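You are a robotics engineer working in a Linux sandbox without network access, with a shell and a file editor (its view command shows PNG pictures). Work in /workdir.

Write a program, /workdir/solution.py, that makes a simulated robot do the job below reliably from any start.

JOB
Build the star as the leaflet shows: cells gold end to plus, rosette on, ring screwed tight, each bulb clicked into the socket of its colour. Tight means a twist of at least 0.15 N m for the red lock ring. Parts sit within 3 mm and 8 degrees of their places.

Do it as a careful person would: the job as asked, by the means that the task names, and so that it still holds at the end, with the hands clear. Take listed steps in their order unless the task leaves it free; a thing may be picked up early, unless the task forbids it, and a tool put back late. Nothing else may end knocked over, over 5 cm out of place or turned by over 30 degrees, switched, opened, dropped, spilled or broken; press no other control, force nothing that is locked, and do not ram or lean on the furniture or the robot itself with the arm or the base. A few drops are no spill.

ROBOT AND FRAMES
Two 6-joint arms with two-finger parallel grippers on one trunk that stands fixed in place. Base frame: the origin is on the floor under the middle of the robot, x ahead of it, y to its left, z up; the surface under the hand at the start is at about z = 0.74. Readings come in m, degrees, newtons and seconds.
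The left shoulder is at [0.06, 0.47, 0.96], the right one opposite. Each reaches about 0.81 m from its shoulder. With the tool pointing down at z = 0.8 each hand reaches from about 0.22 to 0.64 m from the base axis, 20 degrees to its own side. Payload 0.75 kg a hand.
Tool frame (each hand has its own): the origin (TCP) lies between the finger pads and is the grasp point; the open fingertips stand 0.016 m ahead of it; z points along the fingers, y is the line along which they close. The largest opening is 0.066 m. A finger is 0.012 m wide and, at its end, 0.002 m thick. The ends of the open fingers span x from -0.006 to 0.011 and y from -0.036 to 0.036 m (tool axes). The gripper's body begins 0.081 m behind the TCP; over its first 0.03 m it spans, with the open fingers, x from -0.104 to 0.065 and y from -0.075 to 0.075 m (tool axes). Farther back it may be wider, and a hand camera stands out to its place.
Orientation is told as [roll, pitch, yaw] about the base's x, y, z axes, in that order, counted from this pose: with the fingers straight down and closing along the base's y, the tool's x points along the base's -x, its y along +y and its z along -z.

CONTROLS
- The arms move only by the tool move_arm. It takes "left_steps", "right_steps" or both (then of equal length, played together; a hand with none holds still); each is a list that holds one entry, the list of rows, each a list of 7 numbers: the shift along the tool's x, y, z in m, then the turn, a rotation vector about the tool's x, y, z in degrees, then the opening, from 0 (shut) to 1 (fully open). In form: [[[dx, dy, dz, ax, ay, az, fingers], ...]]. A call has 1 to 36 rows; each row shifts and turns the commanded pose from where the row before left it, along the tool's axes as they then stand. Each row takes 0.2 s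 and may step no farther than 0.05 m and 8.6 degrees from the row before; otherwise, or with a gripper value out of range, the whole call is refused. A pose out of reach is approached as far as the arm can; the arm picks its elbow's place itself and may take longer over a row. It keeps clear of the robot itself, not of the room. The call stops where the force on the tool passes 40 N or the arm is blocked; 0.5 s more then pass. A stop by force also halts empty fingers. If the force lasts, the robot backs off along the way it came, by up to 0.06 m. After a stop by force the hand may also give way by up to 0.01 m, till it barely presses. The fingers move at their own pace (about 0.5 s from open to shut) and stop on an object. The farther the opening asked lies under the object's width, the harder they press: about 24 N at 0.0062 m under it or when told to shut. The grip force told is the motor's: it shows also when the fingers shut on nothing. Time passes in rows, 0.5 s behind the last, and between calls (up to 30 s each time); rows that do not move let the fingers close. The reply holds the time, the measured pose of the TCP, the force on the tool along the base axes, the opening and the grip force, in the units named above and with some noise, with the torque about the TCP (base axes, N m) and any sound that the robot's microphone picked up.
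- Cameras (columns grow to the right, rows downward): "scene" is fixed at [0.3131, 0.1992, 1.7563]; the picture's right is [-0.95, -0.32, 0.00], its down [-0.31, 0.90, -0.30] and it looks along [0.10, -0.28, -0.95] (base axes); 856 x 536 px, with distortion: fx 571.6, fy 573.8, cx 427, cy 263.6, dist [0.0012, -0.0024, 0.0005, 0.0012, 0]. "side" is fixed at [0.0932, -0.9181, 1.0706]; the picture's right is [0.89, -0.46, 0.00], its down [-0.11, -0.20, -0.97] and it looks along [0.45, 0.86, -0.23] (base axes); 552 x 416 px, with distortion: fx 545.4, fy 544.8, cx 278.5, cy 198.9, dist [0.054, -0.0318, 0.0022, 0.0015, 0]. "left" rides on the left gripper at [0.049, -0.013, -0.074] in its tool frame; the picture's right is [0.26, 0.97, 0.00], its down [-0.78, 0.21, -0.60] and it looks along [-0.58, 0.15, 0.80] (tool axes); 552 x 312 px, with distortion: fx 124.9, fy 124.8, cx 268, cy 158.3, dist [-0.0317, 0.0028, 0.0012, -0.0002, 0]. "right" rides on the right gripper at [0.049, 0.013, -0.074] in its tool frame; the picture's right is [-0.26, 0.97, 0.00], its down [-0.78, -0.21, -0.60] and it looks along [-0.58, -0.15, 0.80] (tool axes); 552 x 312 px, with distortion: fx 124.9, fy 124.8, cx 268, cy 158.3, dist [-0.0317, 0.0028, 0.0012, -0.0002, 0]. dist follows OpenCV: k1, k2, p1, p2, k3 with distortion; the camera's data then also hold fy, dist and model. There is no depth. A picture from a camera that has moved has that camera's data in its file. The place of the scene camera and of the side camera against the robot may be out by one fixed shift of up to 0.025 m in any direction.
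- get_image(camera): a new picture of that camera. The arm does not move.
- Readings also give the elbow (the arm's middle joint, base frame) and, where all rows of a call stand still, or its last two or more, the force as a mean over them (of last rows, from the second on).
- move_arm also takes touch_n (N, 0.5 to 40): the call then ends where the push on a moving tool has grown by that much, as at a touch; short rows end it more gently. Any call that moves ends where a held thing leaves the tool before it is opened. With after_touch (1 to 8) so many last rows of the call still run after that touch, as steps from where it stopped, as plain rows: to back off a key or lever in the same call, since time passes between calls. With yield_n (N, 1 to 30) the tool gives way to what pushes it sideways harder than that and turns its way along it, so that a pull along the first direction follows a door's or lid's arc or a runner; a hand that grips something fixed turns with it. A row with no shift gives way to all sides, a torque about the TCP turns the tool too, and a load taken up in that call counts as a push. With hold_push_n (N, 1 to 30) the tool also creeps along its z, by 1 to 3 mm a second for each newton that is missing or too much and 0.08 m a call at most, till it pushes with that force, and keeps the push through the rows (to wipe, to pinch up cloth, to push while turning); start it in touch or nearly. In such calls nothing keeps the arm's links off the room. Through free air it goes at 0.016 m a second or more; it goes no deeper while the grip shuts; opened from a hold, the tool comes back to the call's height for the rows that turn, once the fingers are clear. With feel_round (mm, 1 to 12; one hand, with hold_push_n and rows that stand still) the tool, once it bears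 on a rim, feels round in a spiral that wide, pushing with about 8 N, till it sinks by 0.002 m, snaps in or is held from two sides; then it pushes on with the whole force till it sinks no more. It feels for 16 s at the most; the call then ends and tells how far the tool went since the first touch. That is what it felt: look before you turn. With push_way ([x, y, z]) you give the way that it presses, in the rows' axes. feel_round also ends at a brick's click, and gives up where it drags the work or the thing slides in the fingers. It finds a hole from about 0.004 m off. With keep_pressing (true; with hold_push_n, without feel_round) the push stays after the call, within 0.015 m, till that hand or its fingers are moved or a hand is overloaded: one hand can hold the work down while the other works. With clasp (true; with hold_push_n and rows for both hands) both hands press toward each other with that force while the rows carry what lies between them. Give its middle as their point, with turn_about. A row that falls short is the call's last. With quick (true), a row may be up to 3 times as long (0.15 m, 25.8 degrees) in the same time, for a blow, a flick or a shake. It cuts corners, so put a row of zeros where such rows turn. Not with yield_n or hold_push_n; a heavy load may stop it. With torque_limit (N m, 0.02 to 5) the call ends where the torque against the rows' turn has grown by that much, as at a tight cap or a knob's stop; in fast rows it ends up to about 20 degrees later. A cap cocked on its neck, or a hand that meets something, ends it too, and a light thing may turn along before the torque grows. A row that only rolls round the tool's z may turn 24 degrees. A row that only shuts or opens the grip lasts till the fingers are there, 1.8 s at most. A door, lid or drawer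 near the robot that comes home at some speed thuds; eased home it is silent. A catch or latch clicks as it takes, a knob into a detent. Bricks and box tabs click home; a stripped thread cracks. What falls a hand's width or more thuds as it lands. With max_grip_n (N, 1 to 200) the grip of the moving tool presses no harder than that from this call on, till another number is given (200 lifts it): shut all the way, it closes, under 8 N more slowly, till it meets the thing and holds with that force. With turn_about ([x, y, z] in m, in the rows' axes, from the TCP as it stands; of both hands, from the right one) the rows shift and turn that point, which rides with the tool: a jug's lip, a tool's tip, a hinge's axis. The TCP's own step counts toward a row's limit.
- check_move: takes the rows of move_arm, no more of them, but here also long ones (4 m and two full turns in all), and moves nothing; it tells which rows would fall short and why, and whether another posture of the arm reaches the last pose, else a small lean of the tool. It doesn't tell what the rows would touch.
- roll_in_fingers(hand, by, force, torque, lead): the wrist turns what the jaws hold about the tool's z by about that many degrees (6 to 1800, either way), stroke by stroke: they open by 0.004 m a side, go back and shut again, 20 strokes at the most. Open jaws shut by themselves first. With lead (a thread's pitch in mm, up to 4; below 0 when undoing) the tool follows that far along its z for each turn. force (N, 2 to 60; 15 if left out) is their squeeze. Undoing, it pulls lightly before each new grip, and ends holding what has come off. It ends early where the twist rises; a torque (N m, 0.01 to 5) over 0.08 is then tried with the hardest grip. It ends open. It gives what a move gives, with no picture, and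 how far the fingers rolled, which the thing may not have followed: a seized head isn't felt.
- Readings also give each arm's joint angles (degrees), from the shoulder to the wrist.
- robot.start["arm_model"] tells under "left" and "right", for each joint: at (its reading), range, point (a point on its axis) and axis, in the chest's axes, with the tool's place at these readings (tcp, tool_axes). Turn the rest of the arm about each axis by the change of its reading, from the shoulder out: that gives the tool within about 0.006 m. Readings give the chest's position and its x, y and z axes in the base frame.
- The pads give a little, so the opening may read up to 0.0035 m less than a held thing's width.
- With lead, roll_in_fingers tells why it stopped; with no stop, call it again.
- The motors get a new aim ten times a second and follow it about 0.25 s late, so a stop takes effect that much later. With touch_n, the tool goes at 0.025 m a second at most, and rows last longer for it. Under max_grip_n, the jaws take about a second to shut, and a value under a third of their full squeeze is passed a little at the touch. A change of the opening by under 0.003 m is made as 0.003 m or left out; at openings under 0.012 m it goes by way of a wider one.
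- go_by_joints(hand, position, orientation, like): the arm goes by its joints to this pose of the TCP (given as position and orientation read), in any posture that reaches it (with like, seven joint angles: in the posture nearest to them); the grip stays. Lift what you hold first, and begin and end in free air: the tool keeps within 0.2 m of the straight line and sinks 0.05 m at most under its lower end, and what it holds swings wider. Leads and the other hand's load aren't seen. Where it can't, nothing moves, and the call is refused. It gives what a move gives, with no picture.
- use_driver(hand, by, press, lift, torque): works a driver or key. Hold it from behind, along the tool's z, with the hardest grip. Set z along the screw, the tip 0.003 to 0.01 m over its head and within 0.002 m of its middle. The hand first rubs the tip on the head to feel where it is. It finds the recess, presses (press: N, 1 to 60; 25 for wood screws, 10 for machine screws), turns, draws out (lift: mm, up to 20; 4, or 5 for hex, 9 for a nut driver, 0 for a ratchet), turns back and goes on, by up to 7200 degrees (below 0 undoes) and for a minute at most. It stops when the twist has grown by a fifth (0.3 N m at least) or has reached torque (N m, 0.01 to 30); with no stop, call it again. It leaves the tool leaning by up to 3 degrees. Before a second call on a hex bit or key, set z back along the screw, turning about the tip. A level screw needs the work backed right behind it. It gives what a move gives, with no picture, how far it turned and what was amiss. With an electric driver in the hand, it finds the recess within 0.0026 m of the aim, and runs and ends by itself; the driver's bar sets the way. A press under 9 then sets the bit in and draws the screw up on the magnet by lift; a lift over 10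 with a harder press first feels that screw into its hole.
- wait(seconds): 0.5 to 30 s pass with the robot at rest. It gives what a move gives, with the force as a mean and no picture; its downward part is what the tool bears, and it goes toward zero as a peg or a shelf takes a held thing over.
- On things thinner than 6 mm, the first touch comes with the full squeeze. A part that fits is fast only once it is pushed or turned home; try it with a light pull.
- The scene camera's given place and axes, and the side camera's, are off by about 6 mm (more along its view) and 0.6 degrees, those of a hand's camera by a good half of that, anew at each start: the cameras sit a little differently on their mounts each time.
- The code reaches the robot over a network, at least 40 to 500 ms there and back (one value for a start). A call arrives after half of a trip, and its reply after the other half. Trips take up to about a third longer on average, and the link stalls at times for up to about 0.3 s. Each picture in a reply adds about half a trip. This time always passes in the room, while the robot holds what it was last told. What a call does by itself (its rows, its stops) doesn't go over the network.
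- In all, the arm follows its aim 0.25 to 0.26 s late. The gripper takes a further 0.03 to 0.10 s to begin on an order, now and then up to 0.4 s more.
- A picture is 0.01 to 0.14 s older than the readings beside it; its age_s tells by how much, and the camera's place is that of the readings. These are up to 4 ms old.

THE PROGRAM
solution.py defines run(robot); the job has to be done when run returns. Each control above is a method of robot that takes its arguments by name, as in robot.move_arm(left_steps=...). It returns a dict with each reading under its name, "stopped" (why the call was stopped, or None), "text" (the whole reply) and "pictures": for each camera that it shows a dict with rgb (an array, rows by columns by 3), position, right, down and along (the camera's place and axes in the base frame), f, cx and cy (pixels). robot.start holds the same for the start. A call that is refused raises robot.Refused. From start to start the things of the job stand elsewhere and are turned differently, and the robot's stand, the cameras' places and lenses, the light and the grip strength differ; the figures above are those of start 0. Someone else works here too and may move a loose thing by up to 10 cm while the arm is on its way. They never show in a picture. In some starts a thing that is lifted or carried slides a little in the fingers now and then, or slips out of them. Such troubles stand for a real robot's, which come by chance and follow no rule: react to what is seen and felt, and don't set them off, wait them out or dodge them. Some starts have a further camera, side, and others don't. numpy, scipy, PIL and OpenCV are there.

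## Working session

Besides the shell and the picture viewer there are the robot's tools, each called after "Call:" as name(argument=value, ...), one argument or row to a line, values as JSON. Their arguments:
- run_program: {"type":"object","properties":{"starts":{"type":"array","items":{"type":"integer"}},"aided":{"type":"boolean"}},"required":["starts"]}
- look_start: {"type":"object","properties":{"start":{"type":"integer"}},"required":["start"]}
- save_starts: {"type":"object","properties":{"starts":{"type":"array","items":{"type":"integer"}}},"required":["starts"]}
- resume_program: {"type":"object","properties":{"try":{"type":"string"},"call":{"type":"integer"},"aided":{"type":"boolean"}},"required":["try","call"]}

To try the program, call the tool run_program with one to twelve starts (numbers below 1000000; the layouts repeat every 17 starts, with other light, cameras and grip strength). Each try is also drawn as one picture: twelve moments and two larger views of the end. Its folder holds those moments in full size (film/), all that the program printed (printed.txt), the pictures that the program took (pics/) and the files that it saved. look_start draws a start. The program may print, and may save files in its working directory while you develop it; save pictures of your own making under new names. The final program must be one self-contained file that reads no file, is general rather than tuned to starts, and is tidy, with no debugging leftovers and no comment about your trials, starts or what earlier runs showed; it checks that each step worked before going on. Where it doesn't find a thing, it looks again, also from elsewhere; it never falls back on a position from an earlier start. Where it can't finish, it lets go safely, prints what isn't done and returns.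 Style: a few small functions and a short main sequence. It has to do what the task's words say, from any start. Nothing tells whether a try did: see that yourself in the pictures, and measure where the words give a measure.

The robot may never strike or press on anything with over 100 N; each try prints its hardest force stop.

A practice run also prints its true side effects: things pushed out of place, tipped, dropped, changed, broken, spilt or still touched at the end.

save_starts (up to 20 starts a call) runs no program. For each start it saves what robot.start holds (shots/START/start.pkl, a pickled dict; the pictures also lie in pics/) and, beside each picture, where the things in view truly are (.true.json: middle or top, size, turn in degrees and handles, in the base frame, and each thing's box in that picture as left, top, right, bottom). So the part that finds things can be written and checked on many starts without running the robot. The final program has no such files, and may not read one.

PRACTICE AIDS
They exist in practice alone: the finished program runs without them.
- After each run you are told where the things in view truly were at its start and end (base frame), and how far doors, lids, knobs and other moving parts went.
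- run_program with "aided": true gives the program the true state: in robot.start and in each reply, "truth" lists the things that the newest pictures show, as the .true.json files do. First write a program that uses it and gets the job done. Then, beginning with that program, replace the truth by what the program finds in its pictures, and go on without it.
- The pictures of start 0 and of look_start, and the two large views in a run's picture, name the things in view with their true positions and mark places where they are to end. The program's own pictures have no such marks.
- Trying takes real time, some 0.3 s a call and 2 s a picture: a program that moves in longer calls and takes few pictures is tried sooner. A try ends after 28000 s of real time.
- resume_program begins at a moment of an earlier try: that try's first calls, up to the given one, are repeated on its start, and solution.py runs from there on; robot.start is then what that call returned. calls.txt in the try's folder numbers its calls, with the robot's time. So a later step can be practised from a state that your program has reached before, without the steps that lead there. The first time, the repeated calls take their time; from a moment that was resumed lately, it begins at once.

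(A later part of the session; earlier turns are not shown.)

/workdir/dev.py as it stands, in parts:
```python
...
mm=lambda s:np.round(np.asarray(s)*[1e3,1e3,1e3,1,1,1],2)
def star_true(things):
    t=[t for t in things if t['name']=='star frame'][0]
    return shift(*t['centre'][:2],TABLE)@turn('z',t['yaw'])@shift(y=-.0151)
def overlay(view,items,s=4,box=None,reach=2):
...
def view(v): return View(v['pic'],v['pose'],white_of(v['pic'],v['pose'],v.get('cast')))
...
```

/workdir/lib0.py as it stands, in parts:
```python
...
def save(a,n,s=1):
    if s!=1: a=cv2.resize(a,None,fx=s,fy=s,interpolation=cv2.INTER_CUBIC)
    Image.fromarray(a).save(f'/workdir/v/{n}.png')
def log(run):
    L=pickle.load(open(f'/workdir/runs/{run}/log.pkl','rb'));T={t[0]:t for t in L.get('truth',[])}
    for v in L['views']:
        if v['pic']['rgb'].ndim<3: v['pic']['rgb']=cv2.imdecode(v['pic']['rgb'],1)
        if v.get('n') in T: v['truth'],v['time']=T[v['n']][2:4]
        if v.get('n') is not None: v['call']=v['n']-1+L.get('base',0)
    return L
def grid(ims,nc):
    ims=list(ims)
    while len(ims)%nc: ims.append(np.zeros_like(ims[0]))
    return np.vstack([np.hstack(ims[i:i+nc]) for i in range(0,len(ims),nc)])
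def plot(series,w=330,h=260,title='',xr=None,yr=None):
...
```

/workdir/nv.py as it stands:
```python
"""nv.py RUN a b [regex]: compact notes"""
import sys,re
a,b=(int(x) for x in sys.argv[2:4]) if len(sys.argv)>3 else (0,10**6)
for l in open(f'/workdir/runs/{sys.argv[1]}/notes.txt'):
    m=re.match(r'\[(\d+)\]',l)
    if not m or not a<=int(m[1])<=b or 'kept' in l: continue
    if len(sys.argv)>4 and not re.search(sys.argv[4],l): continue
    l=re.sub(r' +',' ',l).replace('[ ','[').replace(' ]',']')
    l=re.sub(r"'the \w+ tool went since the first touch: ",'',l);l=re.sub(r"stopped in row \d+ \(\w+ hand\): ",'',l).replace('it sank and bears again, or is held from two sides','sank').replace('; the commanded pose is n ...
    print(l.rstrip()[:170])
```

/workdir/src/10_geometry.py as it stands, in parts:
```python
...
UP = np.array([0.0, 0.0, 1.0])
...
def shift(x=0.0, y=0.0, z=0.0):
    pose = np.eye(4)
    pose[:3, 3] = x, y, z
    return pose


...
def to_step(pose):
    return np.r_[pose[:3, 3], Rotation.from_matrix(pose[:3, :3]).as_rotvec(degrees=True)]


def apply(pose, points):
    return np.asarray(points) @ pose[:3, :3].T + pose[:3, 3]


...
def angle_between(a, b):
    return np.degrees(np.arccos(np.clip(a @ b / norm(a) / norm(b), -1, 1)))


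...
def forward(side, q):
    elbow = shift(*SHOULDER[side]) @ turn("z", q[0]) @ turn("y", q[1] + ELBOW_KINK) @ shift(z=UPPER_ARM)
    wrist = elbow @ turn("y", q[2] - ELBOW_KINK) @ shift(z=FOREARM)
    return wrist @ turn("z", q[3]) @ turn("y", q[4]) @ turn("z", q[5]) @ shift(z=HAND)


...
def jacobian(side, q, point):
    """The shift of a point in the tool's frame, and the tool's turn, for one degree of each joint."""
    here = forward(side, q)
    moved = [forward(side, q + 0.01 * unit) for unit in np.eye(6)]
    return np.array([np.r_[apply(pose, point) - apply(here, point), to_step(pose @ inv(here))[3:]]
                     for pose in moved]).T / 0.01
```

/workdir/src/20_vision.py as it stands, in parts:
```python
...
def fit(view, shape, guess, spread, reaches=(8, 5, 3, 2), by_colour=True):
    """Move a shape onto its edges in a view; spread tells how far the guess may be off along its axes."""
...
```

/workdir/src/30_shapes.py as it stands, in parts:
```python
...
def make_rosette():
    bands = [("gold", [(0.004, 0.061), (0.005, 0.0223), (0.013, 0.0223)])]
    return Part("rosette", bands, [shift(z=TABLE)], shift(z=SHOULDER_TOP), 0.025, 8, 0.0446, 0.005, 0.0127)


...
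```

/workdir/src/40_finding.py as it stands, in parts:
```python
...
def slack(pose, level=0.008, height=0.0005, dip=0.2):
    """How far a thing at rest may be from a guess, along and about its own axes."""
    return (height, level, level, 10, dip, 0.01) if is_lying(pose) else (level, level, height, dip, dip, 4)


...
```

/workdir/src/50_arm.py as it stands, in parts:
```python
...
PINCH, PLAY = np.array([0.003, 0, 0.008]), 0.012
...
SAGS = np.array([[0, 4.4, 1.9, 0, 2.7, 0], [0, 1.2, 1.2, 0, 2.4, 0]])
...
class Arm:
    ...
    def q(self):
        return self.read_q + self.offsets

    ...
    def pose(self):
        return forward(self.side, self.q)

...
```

```bash
cd /workdir && cat dev.py lib0.py | head -80; cat > t.py <<'E'
from dev import *
np.set_printoptions(linewidth=220,suppress=True,precision=2)
for r in range(4,10):
    L=log(f'036_start{r}')
    for s in L['sends']:
        if s['by'][-2]!='bear' or s['by'][-3]!='push_home' or s['h']!='right': continue
        off=s['offsets'];q=s['q1']+off
        J=jacobian(s['h'],q,np.zeros(3));J=np.r_[np.degrees(J[:3]),J[3:]]
        tau=-J.T@np.r_[s['force'],s['torque']]
        T=forward(s['h'],q)
        print(r,s['n'],'q',q.round(0),'tilt',round(angle_between(T[:3,2],-UP)),'moved',(s['q1']-s['q0']).round(1),'aim-q',(s['aims'][-1]-s['q1']).round(1),'tau',tau.round(1),s['force'])
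E
python3 t.py
```

```text
import glob,sys
for _f in sorted(glob.glob('/workdir/src/[0-9]*.py')): exec(compile(open(_f).read(),_f,'exec'))
from lib0 import *
np.set_printoptions(linewidth=200,suppress=True,precision=2)
mm=lambda s:np.round(np.asarray(s)*[1e3,1e3,1e3,1,1,1],2)
def star_true(things):
    t=[t for t in things if t['name']=='star frame'][0]
    return shift(*t['centre'][:2],TABLE)@turn('z',t['yaw'])@shift(y=-.0151)
def overlay(view,items,s=4,box=None,reach=2):
    im=cv2.resize(view.picture['rgb'],None,fx=s,fy=s,interpolation=cv2.INTER_CUBIC);allu=[]
    for shape,pose in items:
        P,N,U,hit=find_edges(view,shape,pose,reach);u=view.project(apply(pose,P));allu.append(u[u[:,0]>-1e3])
        for a,b,h in zip(u,U,hit):
            if np.abs(a).max()<3000:
                cv2.circle(im,tuple(np.round((a+.5)*s-.5).astype(int).tolist()),1,(0,255,255) if h else (255,0,255),-1)
                if h: cv2.line(im,tuple(np.round((a+.5)*s-.5).astype(int).tolist()),tuple(np.round((b+.5)*s-.5).astype(int).tolist()),(0,255,255))
    if box is None: return im
    if len(box)==2:
        c=np.concatenate(allu);c=(c.min(0)+c.max(0))/2 if len(c) else np.array([276,156]);H,W=view.rgb.shape[:2]
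        x=int(np.clip(c[0]-box[0]/2,0,W-box[0]));y=int(np.clip(c[1]-box[1]/2,0,H-box[1]));box=(x,y,x+box[0],y+box[1])
    return im[box[1]*s:box[3]*s,box[0]*s:box[2]*s]
def mk(n): return make_bulb(n.split()[0]) if n.endswith('bulb') else {'penlight cell':lambda:make_cell(.04),'gold rosette':make_rosette,'red lock ring':make_ring}.get(n,lambda:None)()
def view(v): return View(v['pic'],v['pose'],white_of(v['pic'],v['pose'],v.get('cast')))
def ideal(side):
    a=Arm.__new__(Arm);a.side=side;a.offsets=np.zeros(6);return a
def offline(path):
    """a Bench from a kept state, without a robot"""
    S=pickle.load(open(path,'rb'));s=st(0)
    class R: start=s
    b=Bench(R)
    for a,d in zip(b.arms,S['arms']): a.__dict__.update(d)
    for t,d in zip([b.star,*b.blocks,*b.parts],S['things']): t.__dict__.update(d)
    b.scene_pose=S['scene_pose'];return b
import pickle,json,numpy as np,cv2
from PIL import Image
def st(i): return pickle.load(open(f'/workdir/shots/{i}/start.pkl','rb'))
def tr(i):
    out={}
    import glob
    L=[]
    for f in sorted(glob.glob(f'/workdir/shots/{i}/pics/*.true.json')):
        for t in json.load(open(f))['things']:
            if not any(u['name']==t['name'] and u['centre']==t['centre'] for u in L): L.append(t)
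    return L
def save(a,n,s=1):
    if s!=1: a=cv2.resize(a,None,fx=s,fy=s,interpolation=cv2.INTER_CUBIC)
    Image.fromarray(a).save(f'/workdir/v/{n}.png')
def log(run):
    L=pickle.load(open(f'/workdir/runs/{run}/log.pkl','rb'));T={t[0]:t for t in L.get('truth',[])}
    for v in L['views']:
        if v['pic']['rgb'].ndim<3: v['pic']['rgb']=cv2.imdecode(v['pic']['rgb'],1)
        if v.get('n') in T: v['truth'],v['time']=T[v['n']][2:4]
        if v.get('n') is not None: v['call']=v['n']-1+L.get('base',0)
    return L
def grid(ims,nc):
    ims=list(ims)
    while len(ims)%nc: ims.append(np.zeros_like(ims[0]))
    return np.vstack([np.hstack(ims[i:i+nc]) for i in range(0,len(ims),nc)])
def plot(series,w=330,h=260,title='',xr=None,yr=None):
    im=np.full((h,w,3),255,np.uint8)
    X=np.concatenate([np.asarray(s[0]) for s in series]);Y=np.concatenate([np.asarray(s[1]) for s in series])
    x0,x1=xr or (X.min(),X.max()+1e-9);y0,y1=yr or (Y.min(),Y.max()+1e-9)
    f=lambda x,y:(int(10+(x-x0)/(x1-x0)*(w-20)),int(h-10-(y-y0)/(y1-y0)*(h-30)))
    cv2.line(im,f(x0,0),f(x1,0),(200,200,200));cv2.line(im,f(0,y0),f(0,y1),(200,200,200))
    for s in series:
        pts=[f(x,y) for x,y in zip(s[0],s[1])]
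        for p in pts: cv2.circle(im,p,2,s[2],-1)
        if len(s)>3: cv2.polylines(im,[np.array(pts)],False,s[2])
    cv2.putText(im,f'{title} x{x0:.1f}..{x1:.1f} y{y0:.2f}..{y1:.2f}',(3,13),0,.42,(0,0,0));cv2.rectangle(im,(0,0),(w-1,h-1),(0,0,0))
    return im
4 257 q [  41.   39.   96.   89.   37. -124.] tilt 55 moved [ 0.3 -0.6 -0.2 -4.5 -1.7  0.2] aim-q [-0.3  2.2  1.4 -3.1 -0.6 -0.2] tau [-2.  12.2  9.8 -3.1 -2.  -0.3] [4.2, 11.6, 19.1]
4 278 q [ 68.  55.  72. -86.  30. 114.] tilt 57 moved [-0.3 -0.5 -0.1  5.  -1.3 -0.6] aim-q [ 0.3  2.2  1.4  2.3 -0.3  0.6] tau [ 0.6 11.9 10.   2.6 -0.3  0.3] [8.9, 13.4, 14.0]
4 299 q [  39.   55.   72.   86.   31. -113.] tilt 57 moved [ 0.4 -0.4 -0.2 -4.6 -1.5 -0.2] aim-q [-0.4  2.1  1.5 -2.6 -0.2  0.2] tau [ 0.  11.8 11.3 -2.8  0.5 -0.2] [15.8, 17.2, 12.0]
4 320 q [  52.   39.  102.   92.   35. -129.] tilt 51 moved [ 0.3 -0.3 -0.1 -3.1 -1.5 -0.3] aim-q [-0.4  1.7  1.2 -3.2 -0.9  0.3] tau [-0.6 11.5 10.2 -3.  -1.8 -0.4] [5.3, 14.0, 17.0]
4 360 q [  30.   38.   97.   65.   35. -110.] tilt 42 moved [ 0.6 -0.5 -0.1 -4.  -1.3  0.5] aim-q [-0.6  1.9  1.1 -2.6  0.1 -0.5] tau [-1.2 10.6 10.2 -3.1  0.4 -0.3] [10.7, 12.8, 15.1]
4 381 q [  31.   42.  101.   67.   65. -140.] tilt 57 moved [ 0.7 -1.  -0.3 -3.5 -2.   0. ] aim-q [-0.7  2.1  1.  -5.3 -1.1 -0. ] tau [-3.1 11.5  7.6 -5.4 -3.  -0.2] [2.1, 15.5, 23.6]
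5 318 q [38. 57. 63. 53. 67. 68.] tilt 48 moved [ -0.3   0.7   0.8 -10.1  -1.4  -0.1] aim-q [ 0.3  0.8  0.3 -2.6 -0.1  0.1] tau [-0.4 -2.  -1.3  0.6 -0.2  0. ] [-1.4, -0.7, -3.0]
6 127 q [48. 64. 39.  5. 78.  2.] tilt 5 moved [ 0.3  0.3  1.  -1.  -1.3 -0. ] aim-q [-0.3  1.4  0.1 -1.1  1.  -0.1] tau [-0.3 14.  11.6 -0.7  5.2 -0.1] [17.5, 21.5, 15.7]
6 357 q [  62.   44.  100. -145.   37.  -19.] tilt 69 moved [ 0.1 -0.5  0.   2.2 -1.9 -0.5] aim-q [-0.1  2.1  1.3  1.4 -2.2  0.5] tau [-0.3 13.3 10.4  1.6 -4.2  0.3] [5.7, 9.2, 19.1]
6 441 q [ 69.  58.  68. -99.  23. 117.] tilt 61 moved [-0.4 -0.4 -0.   4.4 -1.5 -0.3] aim-q [ 0.4  2.2  1.4  1.2 -0.5  0.3] tau [ 1.5 11.9 10.3  1.8 -1.2  0.2] [10.2, 15.6, 12.5]
6 485 q [  49.   49.   68.  -15.   40. -144.] tilt 26 moved [-0.5 -0.  -0.   1.7  0.4  0.6] aim-q [ 0.5  1.6  1.2  1.4  1.5 -0.6] tau [ 1.5 12.7 11.1  1.3  4.5  0.1] [13.7, 10.2, 15.6]
6 496 q [  52.   55.   57.  -19.   58. -110.] tilt 20 moved [-0.6  0.2  0.8  6.9  0.5 -0.2] aim-q [0.6 2.  0.7 1.5 0.6 0.1] tau [ 1.9 10.9  5.   1.7 -0.1  0.1] [-0.6, -5.8, 19.0]
6 538 q [ 36.  48.  78.  61.  37. -99.] tilt 45 moved [ 0.5 -0.4 -0.1 -5.1 -1.  -0.1] aim-q [-0.6  1.9  1.3 -2.5  0.3  0.1] tau [-2.1 12.1  9.6 -2.8  0.9 -0.2] [6.4, 12.0, 16.6]
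6 561 q [  54.   45.   82.   52.   46. -103.] tilt 40 moved [ 0.8 -0.4 -0.3 -5.1 -1.  -0.2] aim-q [-0.8  1.8  1.4 -3.2  0.1  0.2] tau [-2.7 11.9  9.8 -3.7  1.  -0.2] [1.5, 15.5, 17.4]
6 583 q [  35.   54.   70.   47.   80. -127.] tilt 50 moved [ 0.9 -0.7 -0.1 -6.9 -2.3 -0.2] aim-q [-0.9  2.   0.9 -4.2 -0.1  0.2] tau [-1.7 13.   9.7 -5.7  1.  -0. ] [10.2, 18.6, 20.6]
7 223 q [ 63.  49.  70. -19.  60. 132.] tilt 16 moved [-0.8  0.2  0.2  3.3 -0.8 -0.6] aim-q [0.8 1.4 0.9 2.3 0.6 0.4] tau [ 2.8 10.4  7.9  2.7  1.8  0.2] [11.2, 7.2, 15.9]
7 379 q [44. 51. 61. 24. 67. 75.] tilt 23 moved [-0.7  1.4  1.  -8.  -0.6 -0.3] aim-q [ 0.7  0.1  0.  -0.3  0.6  0.1] tau [ 1.7  4.4  3.7 -0.4  1.5 -0.1] [5.8, 2.8, 5.9]
7 388 q [47. 55. 51. 22. 74. 80.] tilt 21 moved [ 1.5  0.1  0.1 -7.  -0.7  0.6] aim-q [-1.5  2.   1.3 -3.9  0.2 -0.6] tau [-4.8 14.7  9.8 -4.2  1.9 -0.2] [1.7, 16.6, 23.1]
7 397 q [47. 54. 51. 21. 74. 80.] tilt 20 moved [ 2.1 -0.6  0.8 -8.6 -1.2  0.4] aim-q [-2.1  3.3  1.  -5.2  0.6 -0.4] tau [-1.2 -1.4 -3.3  0.2 -2.5 -0. ] [-9.9, -10.0, 0.7]
7 425 q [  37.   55.   70.   69.   70. -123.] tilt 62 moved [ 0.3 -1.1 -0.3 -8.2 -2.3  0.5] aim-q [-0.3  2.6  1.2 -4.6 -0.1 -0.5] tau [ 0.3 15.4 11.7 -6.3  1.  -0.2] [13.5, 18.2, 23.1]
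7 446 q [  40.   64.   51.   64.   48. -100.] tilt 54 moved [ 0.8 -0.9 -0.2 -6.7 -1.5 -0.1] aim-q [-0.8  2.6  1.4 -4.2  0.6  0.1] tau [-0.5 16.2 13.4 -4.8  3.6 -0.4] [17.7, 24.3, 16.9]
7 468 q [ 73.  54.  67. -58.  40.  96.] tilt 47 moved [-0.8 -0.6 -0.3  6.1 -1.1 -0.1] aim-q [0.8 2.2 1.5 2.5 0.6 0.1] tau [ 0.8 14.  12.2  3.6  2.5  0.3] [11.0, 19.0, 16.5]
7 510 q [34. 53. 61. 33. 66. 61.] tilt 30 moved [ 2.2 -0.2  0.1 -5.7 -0.7 -0.9] aim-q [-2.2  1.6  0.9 -3.5  0.   0.8] tau [-6.5 11.3  7.  -4.3  0.4  0.1] [-2.7, 13.5, 18.0]
7 519 q [34. 57. 57. 26. 68. 64.] tilt 24 moved [ 1.9  0.3  0.3 -9.7 -1.1 -0.4] aim-q [-1.9  1.7  1.  -2.4  0.2  0.2] tau [-5.3  8.   5.4 -2.7  0.9  0.1] [-0.5, 12.1, 11.9]
7 531 q [31. 57. 57. 23. 70. 60.] tilt 22 moved [  1.2   0.8   0.6 -12.   -1.4  -0.9] aim-q [-1.3  1.8  1.  -3.2  0.2  0.7] tau [-2.5 14.6 11.5 -3.7  3.4  0. ] [14.2, 17.3, 19.2]
7 569 q [28. 52. 69. 33. 62. 56.] tilt 29 moved [-0.3  1.4  1.2 -9.  -1.2 -0.2] aim-q [ 0.2 -0.  -0.3 -0.3  0.4  0. ] tau [ 0.5  3.1  1.6 -0.5  0.1 -0.1] [0.3, -0.6, 5.5]
7 578 q [31. 57. 57. 25. 71. 65.] tilt 24 moved [ 0.7  0.8  0.6 -9.9 -1.4 -0.7] aim-q [-0.7  1.2  0.7 -2.1  0.3  0.5] tau [-2.6  8.   4.  -2.2 -0.1  0.1] [-3.0, 4.0, 13.8]
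7 587 q [31. 57. 57. 24. 70. 65.] tilt 22 moved [  1.3   0.7   0.6 -11.8  -1.5  -0.6] aim-q [-1.4  2.   1.  -3.4  0.3  0.4] tau [-3.3 15.5 11.5 -4.   2.9  0.1] [11.3, 16.7, 21.7]
7 617 q [  26.   52.   72.   55.   62. -117.] tilt 47 moved [ 1.1 -1.  -0.3 -5.7 -2.  -0.4] aim-q [-1.1  2.4  1.2 -5.3  0.2  0.4] tau [-3.1 14.4 10.2 -5.5  0.3 -0.1] [7.6, 14.6, 22.1]
7 639 q [  45.   42.  100.   75.   53. -134.] tilt 53 moved [ 0.4 -0.6 -0.1 -4.8 -2.1 -0.1] aim-q [-0.4  1.9  1.  -3.6 -0.6  0.1] tau [-0.8 11.   9.6 -4.4 -1.1 -0.2] [5.9, 16.1, 17.6]
7 663 q [29. 51. 76. 27. 81. 21.] tilt 38 moved [ 0.2  0.1 -0.1 -5.8 -2.2 -0.2] aim-q [-0.2  0.9  0.7 -1.7 -0.3 -0. ] tau [-0.3  6.9  4.1 -2.3 -0.6 -0.1] [4.8, 5.4, 13.8]
7 672 q [39. 52. 68. 21. 88. 38.] tilt 34 moved [ 1.1 -0.2  0.4 -6.  -2.  -0.7] aim-q [-1.1  1.8  0.5 -3.3 -1.2  0.7] tau [-3.9 11.6  2.8 -3.6 -3.9  0.3] [-10.7, 1.6, 28.5]
7 681 q [39. 49. 73. 19. 82. 35.] tilt 30 moved [ 1.7  0.3  0.3 -7.8 -2.  -1. ] aim-q [-1.7  1.8  0.8 -3.8 -1.6  0.8] tau [-4.5 13.8  6.7 -4.4 -2.1  0.3] [-2.6, 11.7, 29.6]
7 704 q [  38.   55.   64.   27.   94. -142.] tilt 41 moved [ 1.4 -0.5 -0.1 -3.6 -1.4 -0.3] aim-q [-1.5  1.6  0.7 -3.9 -1.2  0.3] tau [-3.5 13.1  7.5 -4.9 -1.1  0.1] [3.6, 15.8, 25.7]
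8 166 q [  49.   55.   58.   10.   62. -149.] tilt 11 moved [ 0.6  0.1  0.1 -2.  -0.2  0.4] aim-q [-0.6  1.6  1.  -1.4  0.9 -0.2] tau [-1.9  9.4  6.  -1.4  1.5 -0.1] [0.1, 6.0, 14.1]
8 320 q [  40.   55.   61.   57.   64. -107.] tilt 51 moved [ 1.1 -1.5 -0.1 -6.8 -1.8  0.1] aim-q [-1.1  3.   1.1 -5.6  0.5 -0.1] tau [-3.4 17.  12.5 -6.3  1.5 -0.2] [8.2, 21.1, 25.0]
8 381 q [ 70.  58.  61. -61.  32.  88.] tilt 51 moved [-0.4 -0.5 -0.1  5.1 -0.2 -0.1] aim-q [0.4 2.2 1.4 2.4 0.5 0.1] tau [-0.2 14.  12.9  2.9  3.   0.2] [12.2, 24.7, 14.2]
8 407 q [32. 53. 62. 32. 55. 71.] tilt 29 moved [-1.  -0.1  0.3 -7.  -0.2 -0.3] aim-q [ 1.   1.6  0.8 -1.3  0.7  0.1] tau [ 3.9 12.4  9.8 -1.6  3.5 -0.2] [14.7, 4.3, 16.4]
8 416 q [33. 57. 57. 28. 61. 68.] tilt 25 moved [  0.1   0.7   0.7 -10.4  -0.   -0. ] aim-q [-0.1  1.5  0.8 -1.5  0.3 -0.2] tau [ 0.7 11.8  7.8 -2.   1.9 -0.1] [6.1, 4.2, 17.3]
8 425 q [34. 57. 58. 25. 61. 68.] tilt 23 moved [  0.5   0.9   1.  -12.7   0.1   0.1] aim-q [-0.5  1.9  0.8 -2.1  0.3 -0.3] tau [-2.3 12.6  7.  -2.3  0.4 -0.2] [0.6, 5.9, 21.1]
8 455 q [  32.   53.   67.   53.   54. -103.] tilt 44 moved [ 1.  -1.  -0.2 -6.  -1.4  0.4] aim-q [-1.   2.5  1.2 -4.1  0.4 -0.4] tau [-1.3 16.5 13.3 -5.1  2.3 -0.3] [15.5, 17.7, 22.2]
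8 516 q [  35.   43.   90.   56.   61. -125.] tilt 46 moved [ 1.  -1.  -0.3 -4.5 -1.8  0.1] aim-q [-1.   2.2  1.1 -4.9 -0.4 -0.1] tau [-3.9 12.6  8.  -5.  -1.7 -0.2] [-0.2, 13.5, 24.0]
9 385 q [ 46.  63.  49.  50.  38. -76.] tilt 49 moved [ 0.5 -0.4  0.1 -5.1 -0.   0.4] aim-q [-0.5  2.2  1.3 -2.9  1.  -0.4] tau [ 1.3 15.2 13.1 -3.2  4.7 -0.4] [19.2, 23.1, 15.1]
9 424 q [ 71.  58.  56. -35.  32.  56.] tilt 42 moved [-0.4 -0.2  0.2  4.1  0.4 -0.6] aim-q [0.4 2.  1.1 1.2 1.4 0.6] tau [ 1.1 11.3  7.5  1.4  2.3  0.2] [3.6, 2.9, 14.8]
9 449 q [ 40.  41. 100. 112.  25.  45.] tilt 53 moved [ 0.2 -0.3 -0.1 -2.8 -1.5  0.3] aim-q [-0.2  1.9  1.3 -1.6 -1.2 -0.3] tau [-1.5 10.4  8.5 -1.6 -2.9 -0.3] [4.7, 8.9, 14.8]
9 470 q [  54.   45.   92.   82.   47. -128.] tilt 55 moved [ 0.5 -0.9 -0.  -4.7 -1.8 -0.2] aim-q [-0.5  2.3  1.1 -3.9 -0.6  0.2] tau [-1.3 13.2 11.2 -4.3 -1.3 -0.2] [4.3, 17.7, 19.1]
```

```bash
cd /workdir && cat > t.py <<'E'
from dev import *
np.set_printoptions(linewidth=220,suppress=True,precision=2)
ims=[];D=[]
for r in range(4,10):
    L=pickle.load(open(f'runs/036_start{r}/log.pkl','rb'))
    for s in L['sends']:
        if s['stopped'] or s['o']: continue
        off=s['offsets'];q=s['q1']
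        J=jacobian(s['h'],q,np.zeros(3));J=np.r_[np.degrees(J[:3]),J[3:]]
        tau=-J.T@np.r_[s['force'],s['torque']]
        lever=np.degrees(jacobian(s['h'],q,[0,0,-.12])[2])
        D.append((r,s['h'],s['by'][-2],s['aims'][-1]-q,tau,lever))
for j in range(6):
    X=np.array([[d[3][j],d[5][j],1] for d in D]);y=np.array([d[4][j] for d in D]);b=np.array([d[2]=='bear' for d in D])
    c=np.linalg.lstsq(X,y,rcond=None)[0];c2=np.linalg.lstsq(X[b],y[b],rcond=None)[0]
    print(j,c,np.std(X@c-y).round(2),c2,np.std(X[b]@c2-y[b]).round(2))
    ims.append(plot([(X[~b,0],y[~b],(0,0,255)),(X[b,0],y[b],(255,0,0))],title=f'j{j+1}',w=420,h=330))
save(grid(ims,3),'a')
E
python3 t.py
```

```text
0 [1.17 0.   0.01] 0.8 [2.84 0.   0.11] 0.66
1 [ 2.04 -2.25  1.38] 2.25 [ 3.16 -5.27  3.01] 2.29
2 [ 3.42 -4.39 -0.06] 2.58 [ 3.87 -5.85  2.9 ] 2.86
3 [ 0.74 -6.25 -0.04] 0.41 [  0.98 -15.57  -0.02] 0.26
4 [ 1.31 -3.44  0.09] 1.81 [  2.1  -12.49   0.67] 1.39
5 [ 0.01  0.   -0.  ] 0.05 [ 0.17  0.   -0.04] 0.14
```

View /workdir/v/a.png

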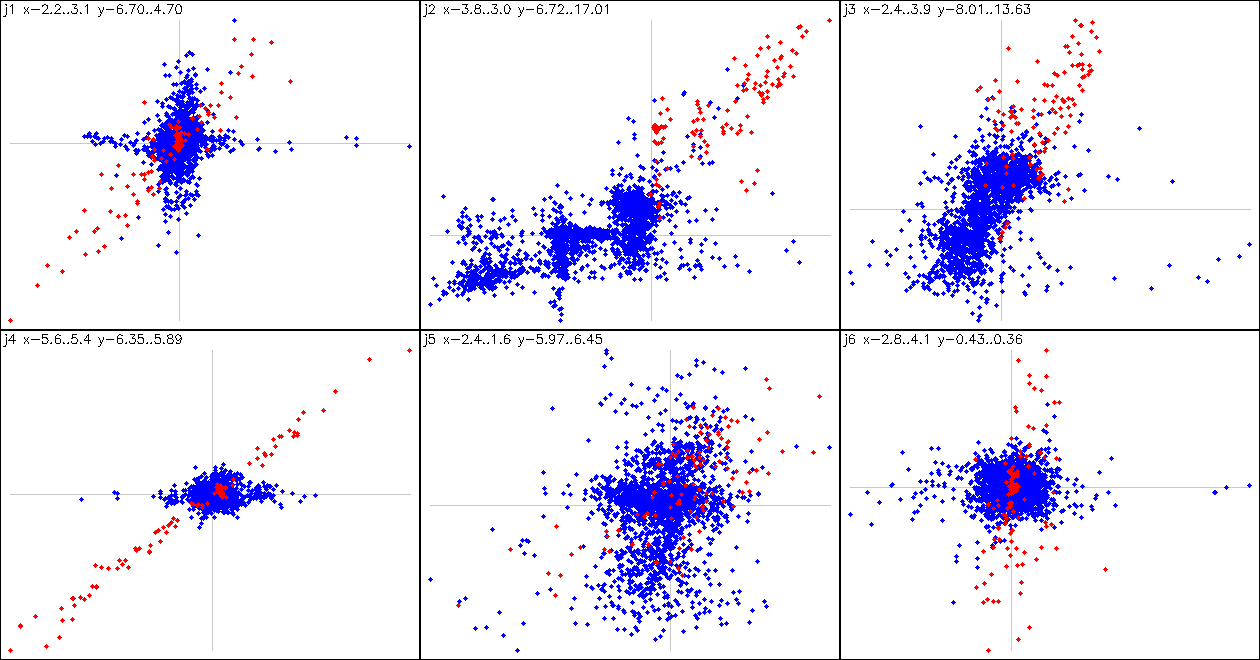

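```bash
cd /workdir && cat > t.py <<'E'
from dev import *
np.set_printoptions(linewidth=220,suppress=True,precision=2)
ims=[];D=[]
for r in range(4,10):
    L=pickle.load(open(f'runs/036_start{r}/log.pkl','rb'))
    for s in L['sends']:
        if s['stopped'] or s['o'] or s['by'][-2]!='bear': continue
        off=s['offsets'];q=s['q1']
        J=jacobian(s['h'],q,np.zeros(3));J=np.r_[np.degrees(J[:3]),J[3:]]
        tau=-J.T@np.r_[s['force'],s['torque']]
        lever=np.degrees(jacobian(s['h'],q,[0,0,-.12])[2])
        sag=-SAGS.mean(0)*lever
        D.append((r,s['h'],s['by'][-3],s['aims'][-1]-q+sag,tau,s['force'],s['torque'],forward(s['h'],q)[:3,:3].T@s['torque'],forward(s['h'],q)[:3,:3].T@s['force']))
for j in range(6):
    x=np.array([d[3][j] for d in D]);y=np.array([d[4][j] for d in D])
    print(j,(x@y/(x@x)).round(2),(y@y/(x@y)).round(2),np.polyfit(x,y,1),1/np.polyfit(y,x,1)[0])
    ims.append(plot([(x,y,(255,0,0))],title=f'j{j+1}',w=420,h=330))
save(grid(ims,3),'a')
for d in D[::6]: print(d[0],d[1],d[2],d[7],d[8])
E
python3 t.py
cat > t2.py <<'E'
from dev import *
for r in range(4,10):
    L=log(f'036_start{r}')
    for v in L['views']:
        if 'rosette' in v['tag'] and v['by'] in('line_up',) and v.get('truth'):
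            T={t['name']:t for t in v['truth']}
            s=star_true(v['truth'])[:2,3] if 'star frame' in T else None
            print(r,v['call'],v['h'],s is not None and s*1e3,'gold rosette' in T and np.array(T['gold rosette']['centre'])*1e3, 'gold rosette' in T and s is not None and (np.array(T['gold rosette']['centre'][:2])-s)*1e3, v['h']!='scene' and apply(v['tool'],PINCH)*1e3)
E
python3 t2.py; for i in 4 5 6 7 8 9; do python3 nv.py 036_start$i 0 1000 | grep -A9 'grip rosette' | grep -E 'carry|over|in '; done
```

```text
0 2.8 3.19 [2.84 0.11] 3.2371017110861238
1 3.51 3.7 [3.17 1.02] 5.638216602947012
2 6.09 7.24 [3.88 2.86] 12.634079604895947
3 1.14 1.16 [ 1.14 -0.02] 1.1572625979077167
4 2.5 4.83 [2.26 0.6 ] 4.592232343648984
5 0.14 1.53 [ 0.17 -0.04] 1.2982060144568757
4 left push_home [-0.27  0.08 -0.04] [  1.86   5.95 -12.06]
4 right tighten [-0.23 -0.1  -0.  ] [ 1.06 -1.17 -9.87]
4 right push_home [ 0.19 -0.52 -0.36] [-19.33   7.6    4.82]
5 left push_home [-0.05 -0.04 -0.03] [-15.11  -1.85 -13.12]
5 left tighten [-0.14 -0.32  0.05] [ 13.21 -10.7  -11.06]
6 left push_home [ 0.18 -0.25 -0.06] [-11.73  15.35  -9.34]
6 left tighten [-0.22 -0.23 -0.04] [  8.55  -8.1  -12.53]
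6 right push_home [ 0.2  -0.51 -0.16] [-19.06   7.32   9.32]
7 left push_home [ 0.15 -0.25 -0.11] [  7.41  -9.72 -14.86]
7 left tighten [-0.33 -0.32  0.01] [ 13.86 -15.33 -11.48]
7 right push_home [-0.03 -0.36  0.25] [-24.01 -21.63  -1.67]
7 right push_home [-0.27  0.03  0.06] [ 1.98  1.03 -5.07]
7 right push_home [-0.58  0.39 -0.22] [ 24.45   0.12 -18.2 ]
8 left push_home [ 0.3  -0.03  0.05] [ -9.35  10.37 -12.06]
8 left twist_tight [0.39 0.43 0.16] [-0.57 -0.64 -7.97]
8 right push_home [0.31 0.06 0.23] [ 10.9    7.13 -17.63]
9 left push_home [-0.05  0.29 -0.08] [ 16.13  -5.82 -13.17]
9 left tighten [0.15 0.28 0.02] [-0.39  0.28 -8.6 ]
9 left push_home [ 0.5   0.53 -0.09] [ 25.58 -12.52  -4.52]
4 141 left [403.74   4.9 ] [403.   7. 833.] [-0.74  2.1 ] [403.35   2.45 844.89]
4 142 scene [403.74   4.9 ] [403.   7. 833.] [-0.74  2.1 ] False
5 182 left [408.06  24.95] [407.  23. 830.] [-1.06 -1.95] [406.59  27.82 835.66]
6 166 left [404.32  10.68] [404.   7. 832.] [-0.32 -3.68] [406.36   6.72 842.51]
6 167 scene [404.32  10.68] [404.   7. 832.] [-0.32 -3.68] False
6 177 left [404.32  20.68] [407.  12. 833.] [ 2.68 -8.68] [407.66   9.38 839.9 ]
6 178 scene [404.32  20.68] [407.  12. 833.] [ 2.68 -8.68] False
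6 188 left [405.32  29.68] [406.  22. 835.] [ 0.68 -7.68] [407.3   18.29 841.54]
6 189 scene [405.32  29.68] [406.  22. 835.] [ 0.68 -7.68] False
6 220 left [406.32  39.68] [406.  39. 832.] [-0.32 -0.68] [408.96  38.64 842.26]
6 221 scene [406.32  39.68] [406.  39. 832.] [-0.32 -0.68] False
7 241 left [396.34   9.78] [398.  11. 830.] [1.66 1.22] [391.48   8.15 838.52]
7 242 scene [396.34   9.78] [398.  11. 829.] [1.66 1.22] False
8 185 left [408.14  26.23] [406.  25. 832.] [-2.14 -1.23] [408.13  27.96 841.61]
8 186 scene [408.14  26.23] [406.  25. 832.] [-2.14 -1.23] False
9 192 left [405.06  30.95] [401.  29. 831.] [-4.06 -1.95] [399.38  29.18 841.45]
9 193 scene [405.06  30.95] [401.  29. 831.] [-4.06 -1.95] False
9 203 left [396.06  34.95] [403.  30. 832.] [ 6.94 -4.95] [403.52  30.55 840.82]
9 204 scene [396.06  34.95] [403.  30. 832.] [ 6.94 -4.95] False
9 214 left [386.04  39.68] [393.  35. 833.] [ 6.96 -4.68] [392.47  35.86 841.83]
9 215 scene [386.04  39.68] [393.  35. 833.] [ 6.96 -4.68] False
9 246 left [379.04  42.68] [378.  45. 830.] [-1.04  2.32] [376.73  45.11 840.76]
[139] carry 0.2 [405.1 0.4 776.8]
[141] hover False
[144] over [-0.5 -0.9 27.7] 0.2
[145] in [-0.3 -0.8 1.1] 0.1
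[180] carry 0.0 [406.4 28.5 775.5]
[182] hover [-1.5 0.8 -1.2 0.1 -0.3 0.1]
[184] over [0.1 -0.1 27.5] 0.1
[185] in [0.6 -0.6 1.6] 0.1
[164] carry 0.2 [407.8 8.1 776.]
[166] hover False
[169] over [-0.2 0.2 27.7] 0.1
[170] in [0.4 -4.7 17.3] 1.0
[218] carry 0.2 [409.7 37.6 776.3]
[220] hover False
[223] over [1.5 0.9 27.3] 0.3
[224] in [1. 0.4 1.2] 0.4
[239] carry 0.5 [391.2 7. 775.5]
[241] hover False
[244] over [1. 1. 26.7] 0.3
[245] in [-0.6 0.1 0.2] 0.1
[183] carry 0.2 [408.7 28.4 774.2]
[185] hover False
[188] over [-0.5 -0.1 27.6] 0.1
[189] in [-0.5 -0.2 0.5] 0.2
[190] carry 0.1 [403. 30. 775.3]
[192] hover False
[195] over [-0.1 -0.6 27.6] 0.2
[196] in [4.8 0.9 18.4] 0.8
[244] carry 0.1 [376.9 42.5 775.]
[246] hover [0.3 0.6 1. 0. -0.1 -0.]
[248] over [0.3 -0.3 28.2] 0.3
[249] in [-0.7 -0.5 0.5] 0.0
```

```bash
cd /workdir && cat > t.py <<'E'
from dev import *
ims=[]
for r,calls in ((6,[166]),(9,[192]),(4,[141]),(7,[393,504,557,657]),(8,[404])):
    L=log(f'036_start{r}')
    for c in calls:
        v=min((v for v in L['views'] if v['h']!='scene'),key=lambda v:abs(v['call']-c))
        im=cv2.resize(v['pic']['rgb'][:260,110:440],None,fx=1.5,fy=1.5,interpolation=cv2.INTER_CUBIC);cv2.putText(im,f"{r} {v['call']} {v['by']} {v['tag']}",(5,18),0,.5,(0,255,0),1);ims.append(im)
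save(grid(ims,3),'a')
E
python3 t.py
```

```text
(no output)
```

View /workdir/v/a.png

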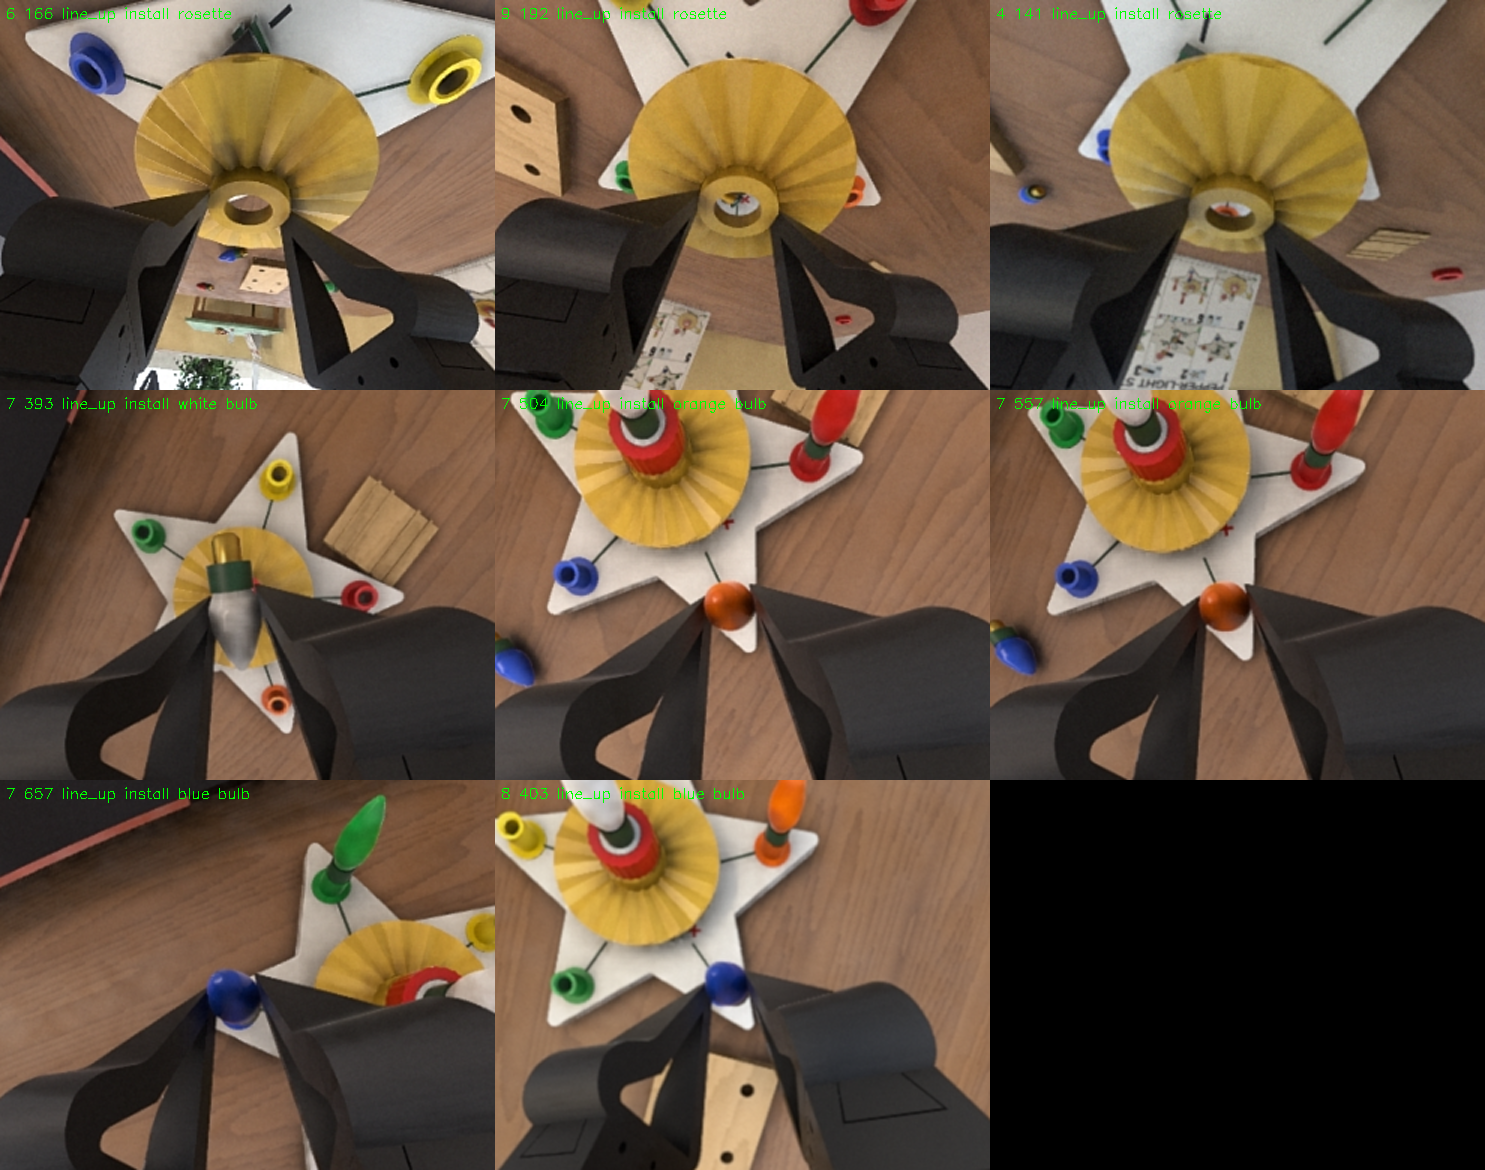

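```bash
cd /workdir && cat > t.py <<'E'
from dev import *
for run in [f'036_start{r}' for r in range(4,10)]+[f'034_start{r}' for r in range(4)]:
    L=log(run);notes=open(f'runs/{run}/notes.txt').read().split('\n')
    for v in L['views']:
        if 'rosette' in v['tag'] and v['by']=='line_up' and v['h']!='scene':
            V=view(v);T={t['name']:t for t in v['truth']}
            st_=star_true(v['truth']);ro=make_rosette()
            g=shift(*apply(v['tool'],PINCH)[:2],T['gold rosette']['centre'][2]-.0065)
            f=fit(V,ro.shape,g,(.004,.004,.004,3,3,.01),(12,8,5,3,2));f=fit(V,ro.shape,f.pose,(.004,.004,.004,3,3,.01),(4,3,2,2),False)
            out=[]
            for dx,dy in((0,0),(.004,0),(0,-.004)):
                guess=shift(dx,dy)@st_
                s=fit(V,star_shape,guess,slack(guess,level=.006,height=.003,dip=.5))
                C=inv(s.weights+np.diag(1/np.square(slack(guess,level=.006,height=.003,dip=.5))))
                e=(f.pose[:2,3]-s.pose[:2,3])-(np.array(T['gold rosette']['centre'][:2])-st_[:2,3])
                out.append((e*1e3).round(1))
            print(run[-6:],v['call'],round(f.share,2),s.count,round(s.share,2),np.sqrt(np.diag(C))[:3]*1e3,*out,((s.pose-st_)[2,3]*1e3).round(1))
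E
python3 t.py
```

```text
start4 141 0.77 40 0.17 [0.32 0.24 0.4 ] [-1.1 -1. ] [-1.1 -1. ] [-1. -1.] 0.7
start5 182 0.83 79 0.26 [0.15 0.19 0.46] [ 1.1 -0.3] [ 1.1 -0.3] [ 1.1 -0.3] -2.1
start6 166 0.86 70 0.25 [0.28 0.21 0.29] [-0.8  2.4] [-0.8  2.4] [-0.8  2.4] 0.0
start6 177 0.39 45 0.19 [0.29 0.27 0.4 ] [-6.5 -3.3] [-6.5 -3.3] [-6.5 -3.3] 0.0
start6 188 0.37 55 0.23 [0.24 0.26 0.34] [ 0.9 -1.2] [ 0.8 -1.2] [ 0.9 -1.2] 0.2
start6 220 0.83 44 0.18 [0.35 0.36 0.39] [0.1 1.5] [0.1 1.5] [0.1 1.5] 0.4
start7 241 0.55 23 0.1 [0.41 0.33 0.46] [-1.3 -0.4] [-1.3 -0.4] [-1.3 -0.3] -0.8
start8 185 0.75 41 0.16 [0.32 0.32 0.4 ] [-0.9 -1.8] [-0.9 -1.7] [-0.9 -1.8] -2.5
start9 192 0.87 58 0.23 [0.2  0.17 0.39] [0.6 0.5] [0.6 0.5] [0.6 0.5] -0.6
start9 203 0.49 46 0.18 [0.2  0.26 0.38] [ 6.8 -1. ] [ 6.8 -1. ] [ 6.8 -1.1] -0.3
start9 214 0.51 65 0.25 [0.17 0.23 0.32] [5.3 0.2] [5.3 0.3] [5.3 0.3] -0.1
start9 246 0.83 92 0.32 [0.14 0.24 0.31] [ 0.7 -0.6] [ 0.7 -0.6] [ 0.7 -0.6] -0.4
start0 160 0.64 42 0.18 [0.38 0.18 0.51] [1.2 2.3] [-11.   -1.8] [1.2 2.3] 1.4
start1 175 0.89 48 0.19 [0.23 0.18 0.39] [-1.6 -0.4] [-1.6 -0.4] [-1.6 -0.4] -0.2
start2 128 0.79 38 0.16 [0.22 0.42 0.45] [-0.   0.7] [-0.   0.7] [-0.   0.7] -0.6
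start3 132 0.63 48 0.2 [0.25 0.2  0.4 ] [0.4 2.5] [0.4 2.5] [0.4 2.5] -0.2
```

```bash
cd /workdir && cat > t.py <<'E'
from dev import *
ims=[]
for run,lo,hi in [('036_start6',125,262),('036_start9',150,270)]:
    L=log(run)
    for v in L['views']:
        if lo<=v['call']<=hi and v.get('truth') and any(t['name']=='star frame' for t in v['truth']):
            V=view(v);T={t['name']:t for t in v['truth']}
            st_=star_true(v['truth'])
            s=fit(V,star_shape,st_,slack(st_,level=.006,height=.003,dip=.5) if v['h']!='scene' else slack(st_))
            if s.count<20: continue
            print(run[-6:],v['call'],v['h'],v['by'],s.count,round(s.share,2),((s.pose-st_)[:3,3]*1e3).round(1),mm(to_step(inv(st_)@s.pose))[3:],T['star frame']['centre'],T['star frame']['yaw'])
            if v['call'] in(166,192): ims.append(overlay(V,[(star_shape,s.pose)],3,(60,0,490,200)))
save(np.vstack(ims),'a')
E
python3 t.py
```

```text
start6 132 right install 127 0.49 [ 3.1 -3.3 -0. ] [ 0.17 -0.09 -0.03] [0.416, 0.0, 0.771] -136.0
start6 134 scene overview 303 0.87 [ 3.7 -3.4 -0. ] [0.02 0.02 0.05] [0.416, 0.0, 0.771] -136.0
start6 137 left approach 43 0.12 [ 1.7 -3.2  1.6] [ 0.05  0.01 -0.04] [0.416, 0.0, 0.771] -136.0
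start6 143 left pick 35 0.1 [ 1.7 -2.4  1.8] [ 0.19 -0.04  0.02] [0.416, 0.0, 0.771] -136.0
start6 145 left line_up 120 0.41 [ 3.6 -2.5  0.7] [0.08 0.09 0.12] [0.416, 0.0, 0.771] -136.0
start6 153 left install 124 0.42 [ 3.2 -2.   0.6] [ 0.09  0.09 -0.71] [0.415, 0.0, 0.771] -135.0
start6 155 scene overview 298 0.86 [ 3.4 -2.6 -0. ] [-0.02 -0.01 -0.73] [0.415, 0.0, 0.771] -135.0
start6 166 left line_up 69 0.24 [ 3.3 -2.5  0.1] [ 0.31 -0.07 -0.66] [0.415, 0.0, 0.771] -135.0
start6 167 scene line_up 207 0.59 [ 3.3 -2.6  0. ] [-0.01  0.05 -0.69] [0.415, 0.0, 0.771] -135.0
start6 177 left line_up 45 0.19 [ 3.4 -2.2  0. ] [ 0.05  0.   -0.52] [0.415, 0.01, 0.771] -135.0
start6 178 scene line_up 204 0.59 [ 3.4 -2.7 -0. ] [-0.02  0.02 -0.48] [0.415, 0.01, 0.771] -135.0
start6 188 left line_up 55 0.23 [ 3.7 -2.2  0.2] [ 0.01 -0.05 -0.43] [0.416, 0.019, 0.771] -135.0
start6 189 scene line_up 207 0.59 [ 3.5 -2.6  0. ] [ 0.02  0.05 -0.34] [0.416, 0.019, 0.771] -135.0
start6 209 scene overview 294 0.84 [ 3.4 -2.1  0. ] [ 0.01  0.02 -0.69] [0.417, 0.029, 0.771] -135.0
start6 220 left line_up 44 0.18 [ 3.  -1.6  0.4] [ 0.15 -0.02 -0.63] [0.417, 0.029, 0.771] -135.0
start6 221 scene line_up 213 0.61 [ 3.3 -2.1  0. ] [-0.01  0.03 -0.67] [0.417, 0.029, 0.771] -135.0
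start6 229 left install 116 0.48 [ 2.9 -1.8  0.1] [ 0.2  -0.06 -0.58] [0.417, 0.029, 0.771] -135.0
start6 231 scene overview 291 0.84 [ 3.3 -2.1  0. ] [-0.    0.02 -0.69] [0.417, 0.029, 0.771] -135.0
start6 234 left approach 56 0.6 [ 2.4 -4.4  0.5] [ 0.49 -0.17 -0.78] [0.417, 0.029, 0.771] -135.0
start6 240 left pick 62 0.67 [ 2.7 -4.6  0.1] [ 0.53 -0.05 -0.69] [0.417, 0.029, 0.771] -135.0
start6 242 left line_up 176 0.54 [ 2.8 -1.4 -0.2] [ 0.06 -0.1  -0.68] [0.417, 0.029, 0.771] -135.0
start6 250 left install 189 0.57 [ 3.3 -1.5 -0.7] [ 0.02 -0.15 -0.63] [0.417, 0.029, 0.771] -135.0
start6 252 scene overview 286 0.82 [ 3.7 -2.3 -0. ] [-0.   -0.   -0.62] [0.417, 0.029, 0.771] -135.0
start6 255 left approach 186 0.55 [ 3.4 -1.5 -0. ] [ 0.17 -0.08 -0.66] [0.417, 0.029, 0.771] -135.0
start9 150 left line_up 133 0.54 [-2.6 -0.1 -0. ] [ 0.07  0.15 -0.11] [0.392, 0.029, 0.771] 85.0
start9 158 left install 132 0.55 [-2.5  0.4  0.1] [0.11 0.08 0.16] [0.391, 0.028, 0.771] 85.0
start9 160 scene overview 307 0.88 [-2.3 -0.  -0. ] [-0.02  0.01  0.1 ] [0.391, 0.028, 0.771] 85.0
start9 163 left approach 90 0.6 [-1.3 -1.1 -0.4] [-0.07  0.37  0.12] [0.391, 0.028, 0.771] 85.0
start9 169 left pick 70 0.71 [-1.8 -0.8  0.1] [-0.01  0.3   0.12] [0.391, 0.028, 0.771] 85.0
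start9 171 left line_up 168 0.48 [-3.1  0.3 -0.1] [-0.04  0.02  0.19] [0.391, 0.028, 0.771] 85.0
start9 179 left install 175 0.51 [-2.7 -0.6  0.1] [-0.09  0.06 -0.27] [0.39, 0.032, 0.771] 86.0
start9 181 scene overview 306 0.88 [-1.8 -1.  -0.1] [-0.01  0.   -0.37] [0.39, 0.032, 0.771] 86.0
start9 192 left line_up 59 0.23 [-2.2 -0.1 -0.5] [-0.03  0.   -0.39] [0.39, 0.032, 0.771] 86.0
start9 193 scene line_up 206 0.59 [-1.7 -0.9 -0. ] [ 0.02  0.   -0.38] [0.39, 0.032, 0.771] 86.0
start9 203 left line_up 48 0.19 [-2.6  0.5 -0.3] [ 0.01  0.05 -0.3 ] [0.381, 0.036, 0.771] 86.0
start9 204 scene line_up 213 0.61 [-2.3 -0.  -0. ] [-0.    0.01 -0.17] [0.381, 0.036, 0.771] 86.0
start9 214 left line_up 63 0.24 [-2.6  1.  -0.2] [-0.02 -0.01  0.08] [0.371, 0.041, 0.771] 85.0
start9 215 scene line_up 206 0.59 [-2.2  0.2 -0. ] [0.01 0.01 0.12] [0.371, 0.041, 0.771] 85.0
start9 235 scene overview 296 0.85 [-1.9 -0.3 -0.1] [-0.02  0.02 -0.51] [0.364, 0.044, 0.771] 85.0
start9 246 left line_up 93 0.32 [-2.4  0.4 -0.4] [ 0.01 -0.   -0.52] [0.364, 0.044, 0.771] 85.0
start9 254 left install 147 0.51 [-2.4  0.4 -0.3] [ 0.11  0.07 -0.51] [0.364, 0.044, 0.771] 85.0
start9 256 scene overview 294 0.84 [-1.9 -0.3 -0.1] [-0.01  0.02 -0.52] [0.364, 0.044, 0.771] 85.0
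start9 269 left line_up 124 0.4 [-2.  -0.1 -0.7] [-0.04  0.05 -0.52] [0.364, 0.044, 0.771] 85.0
```

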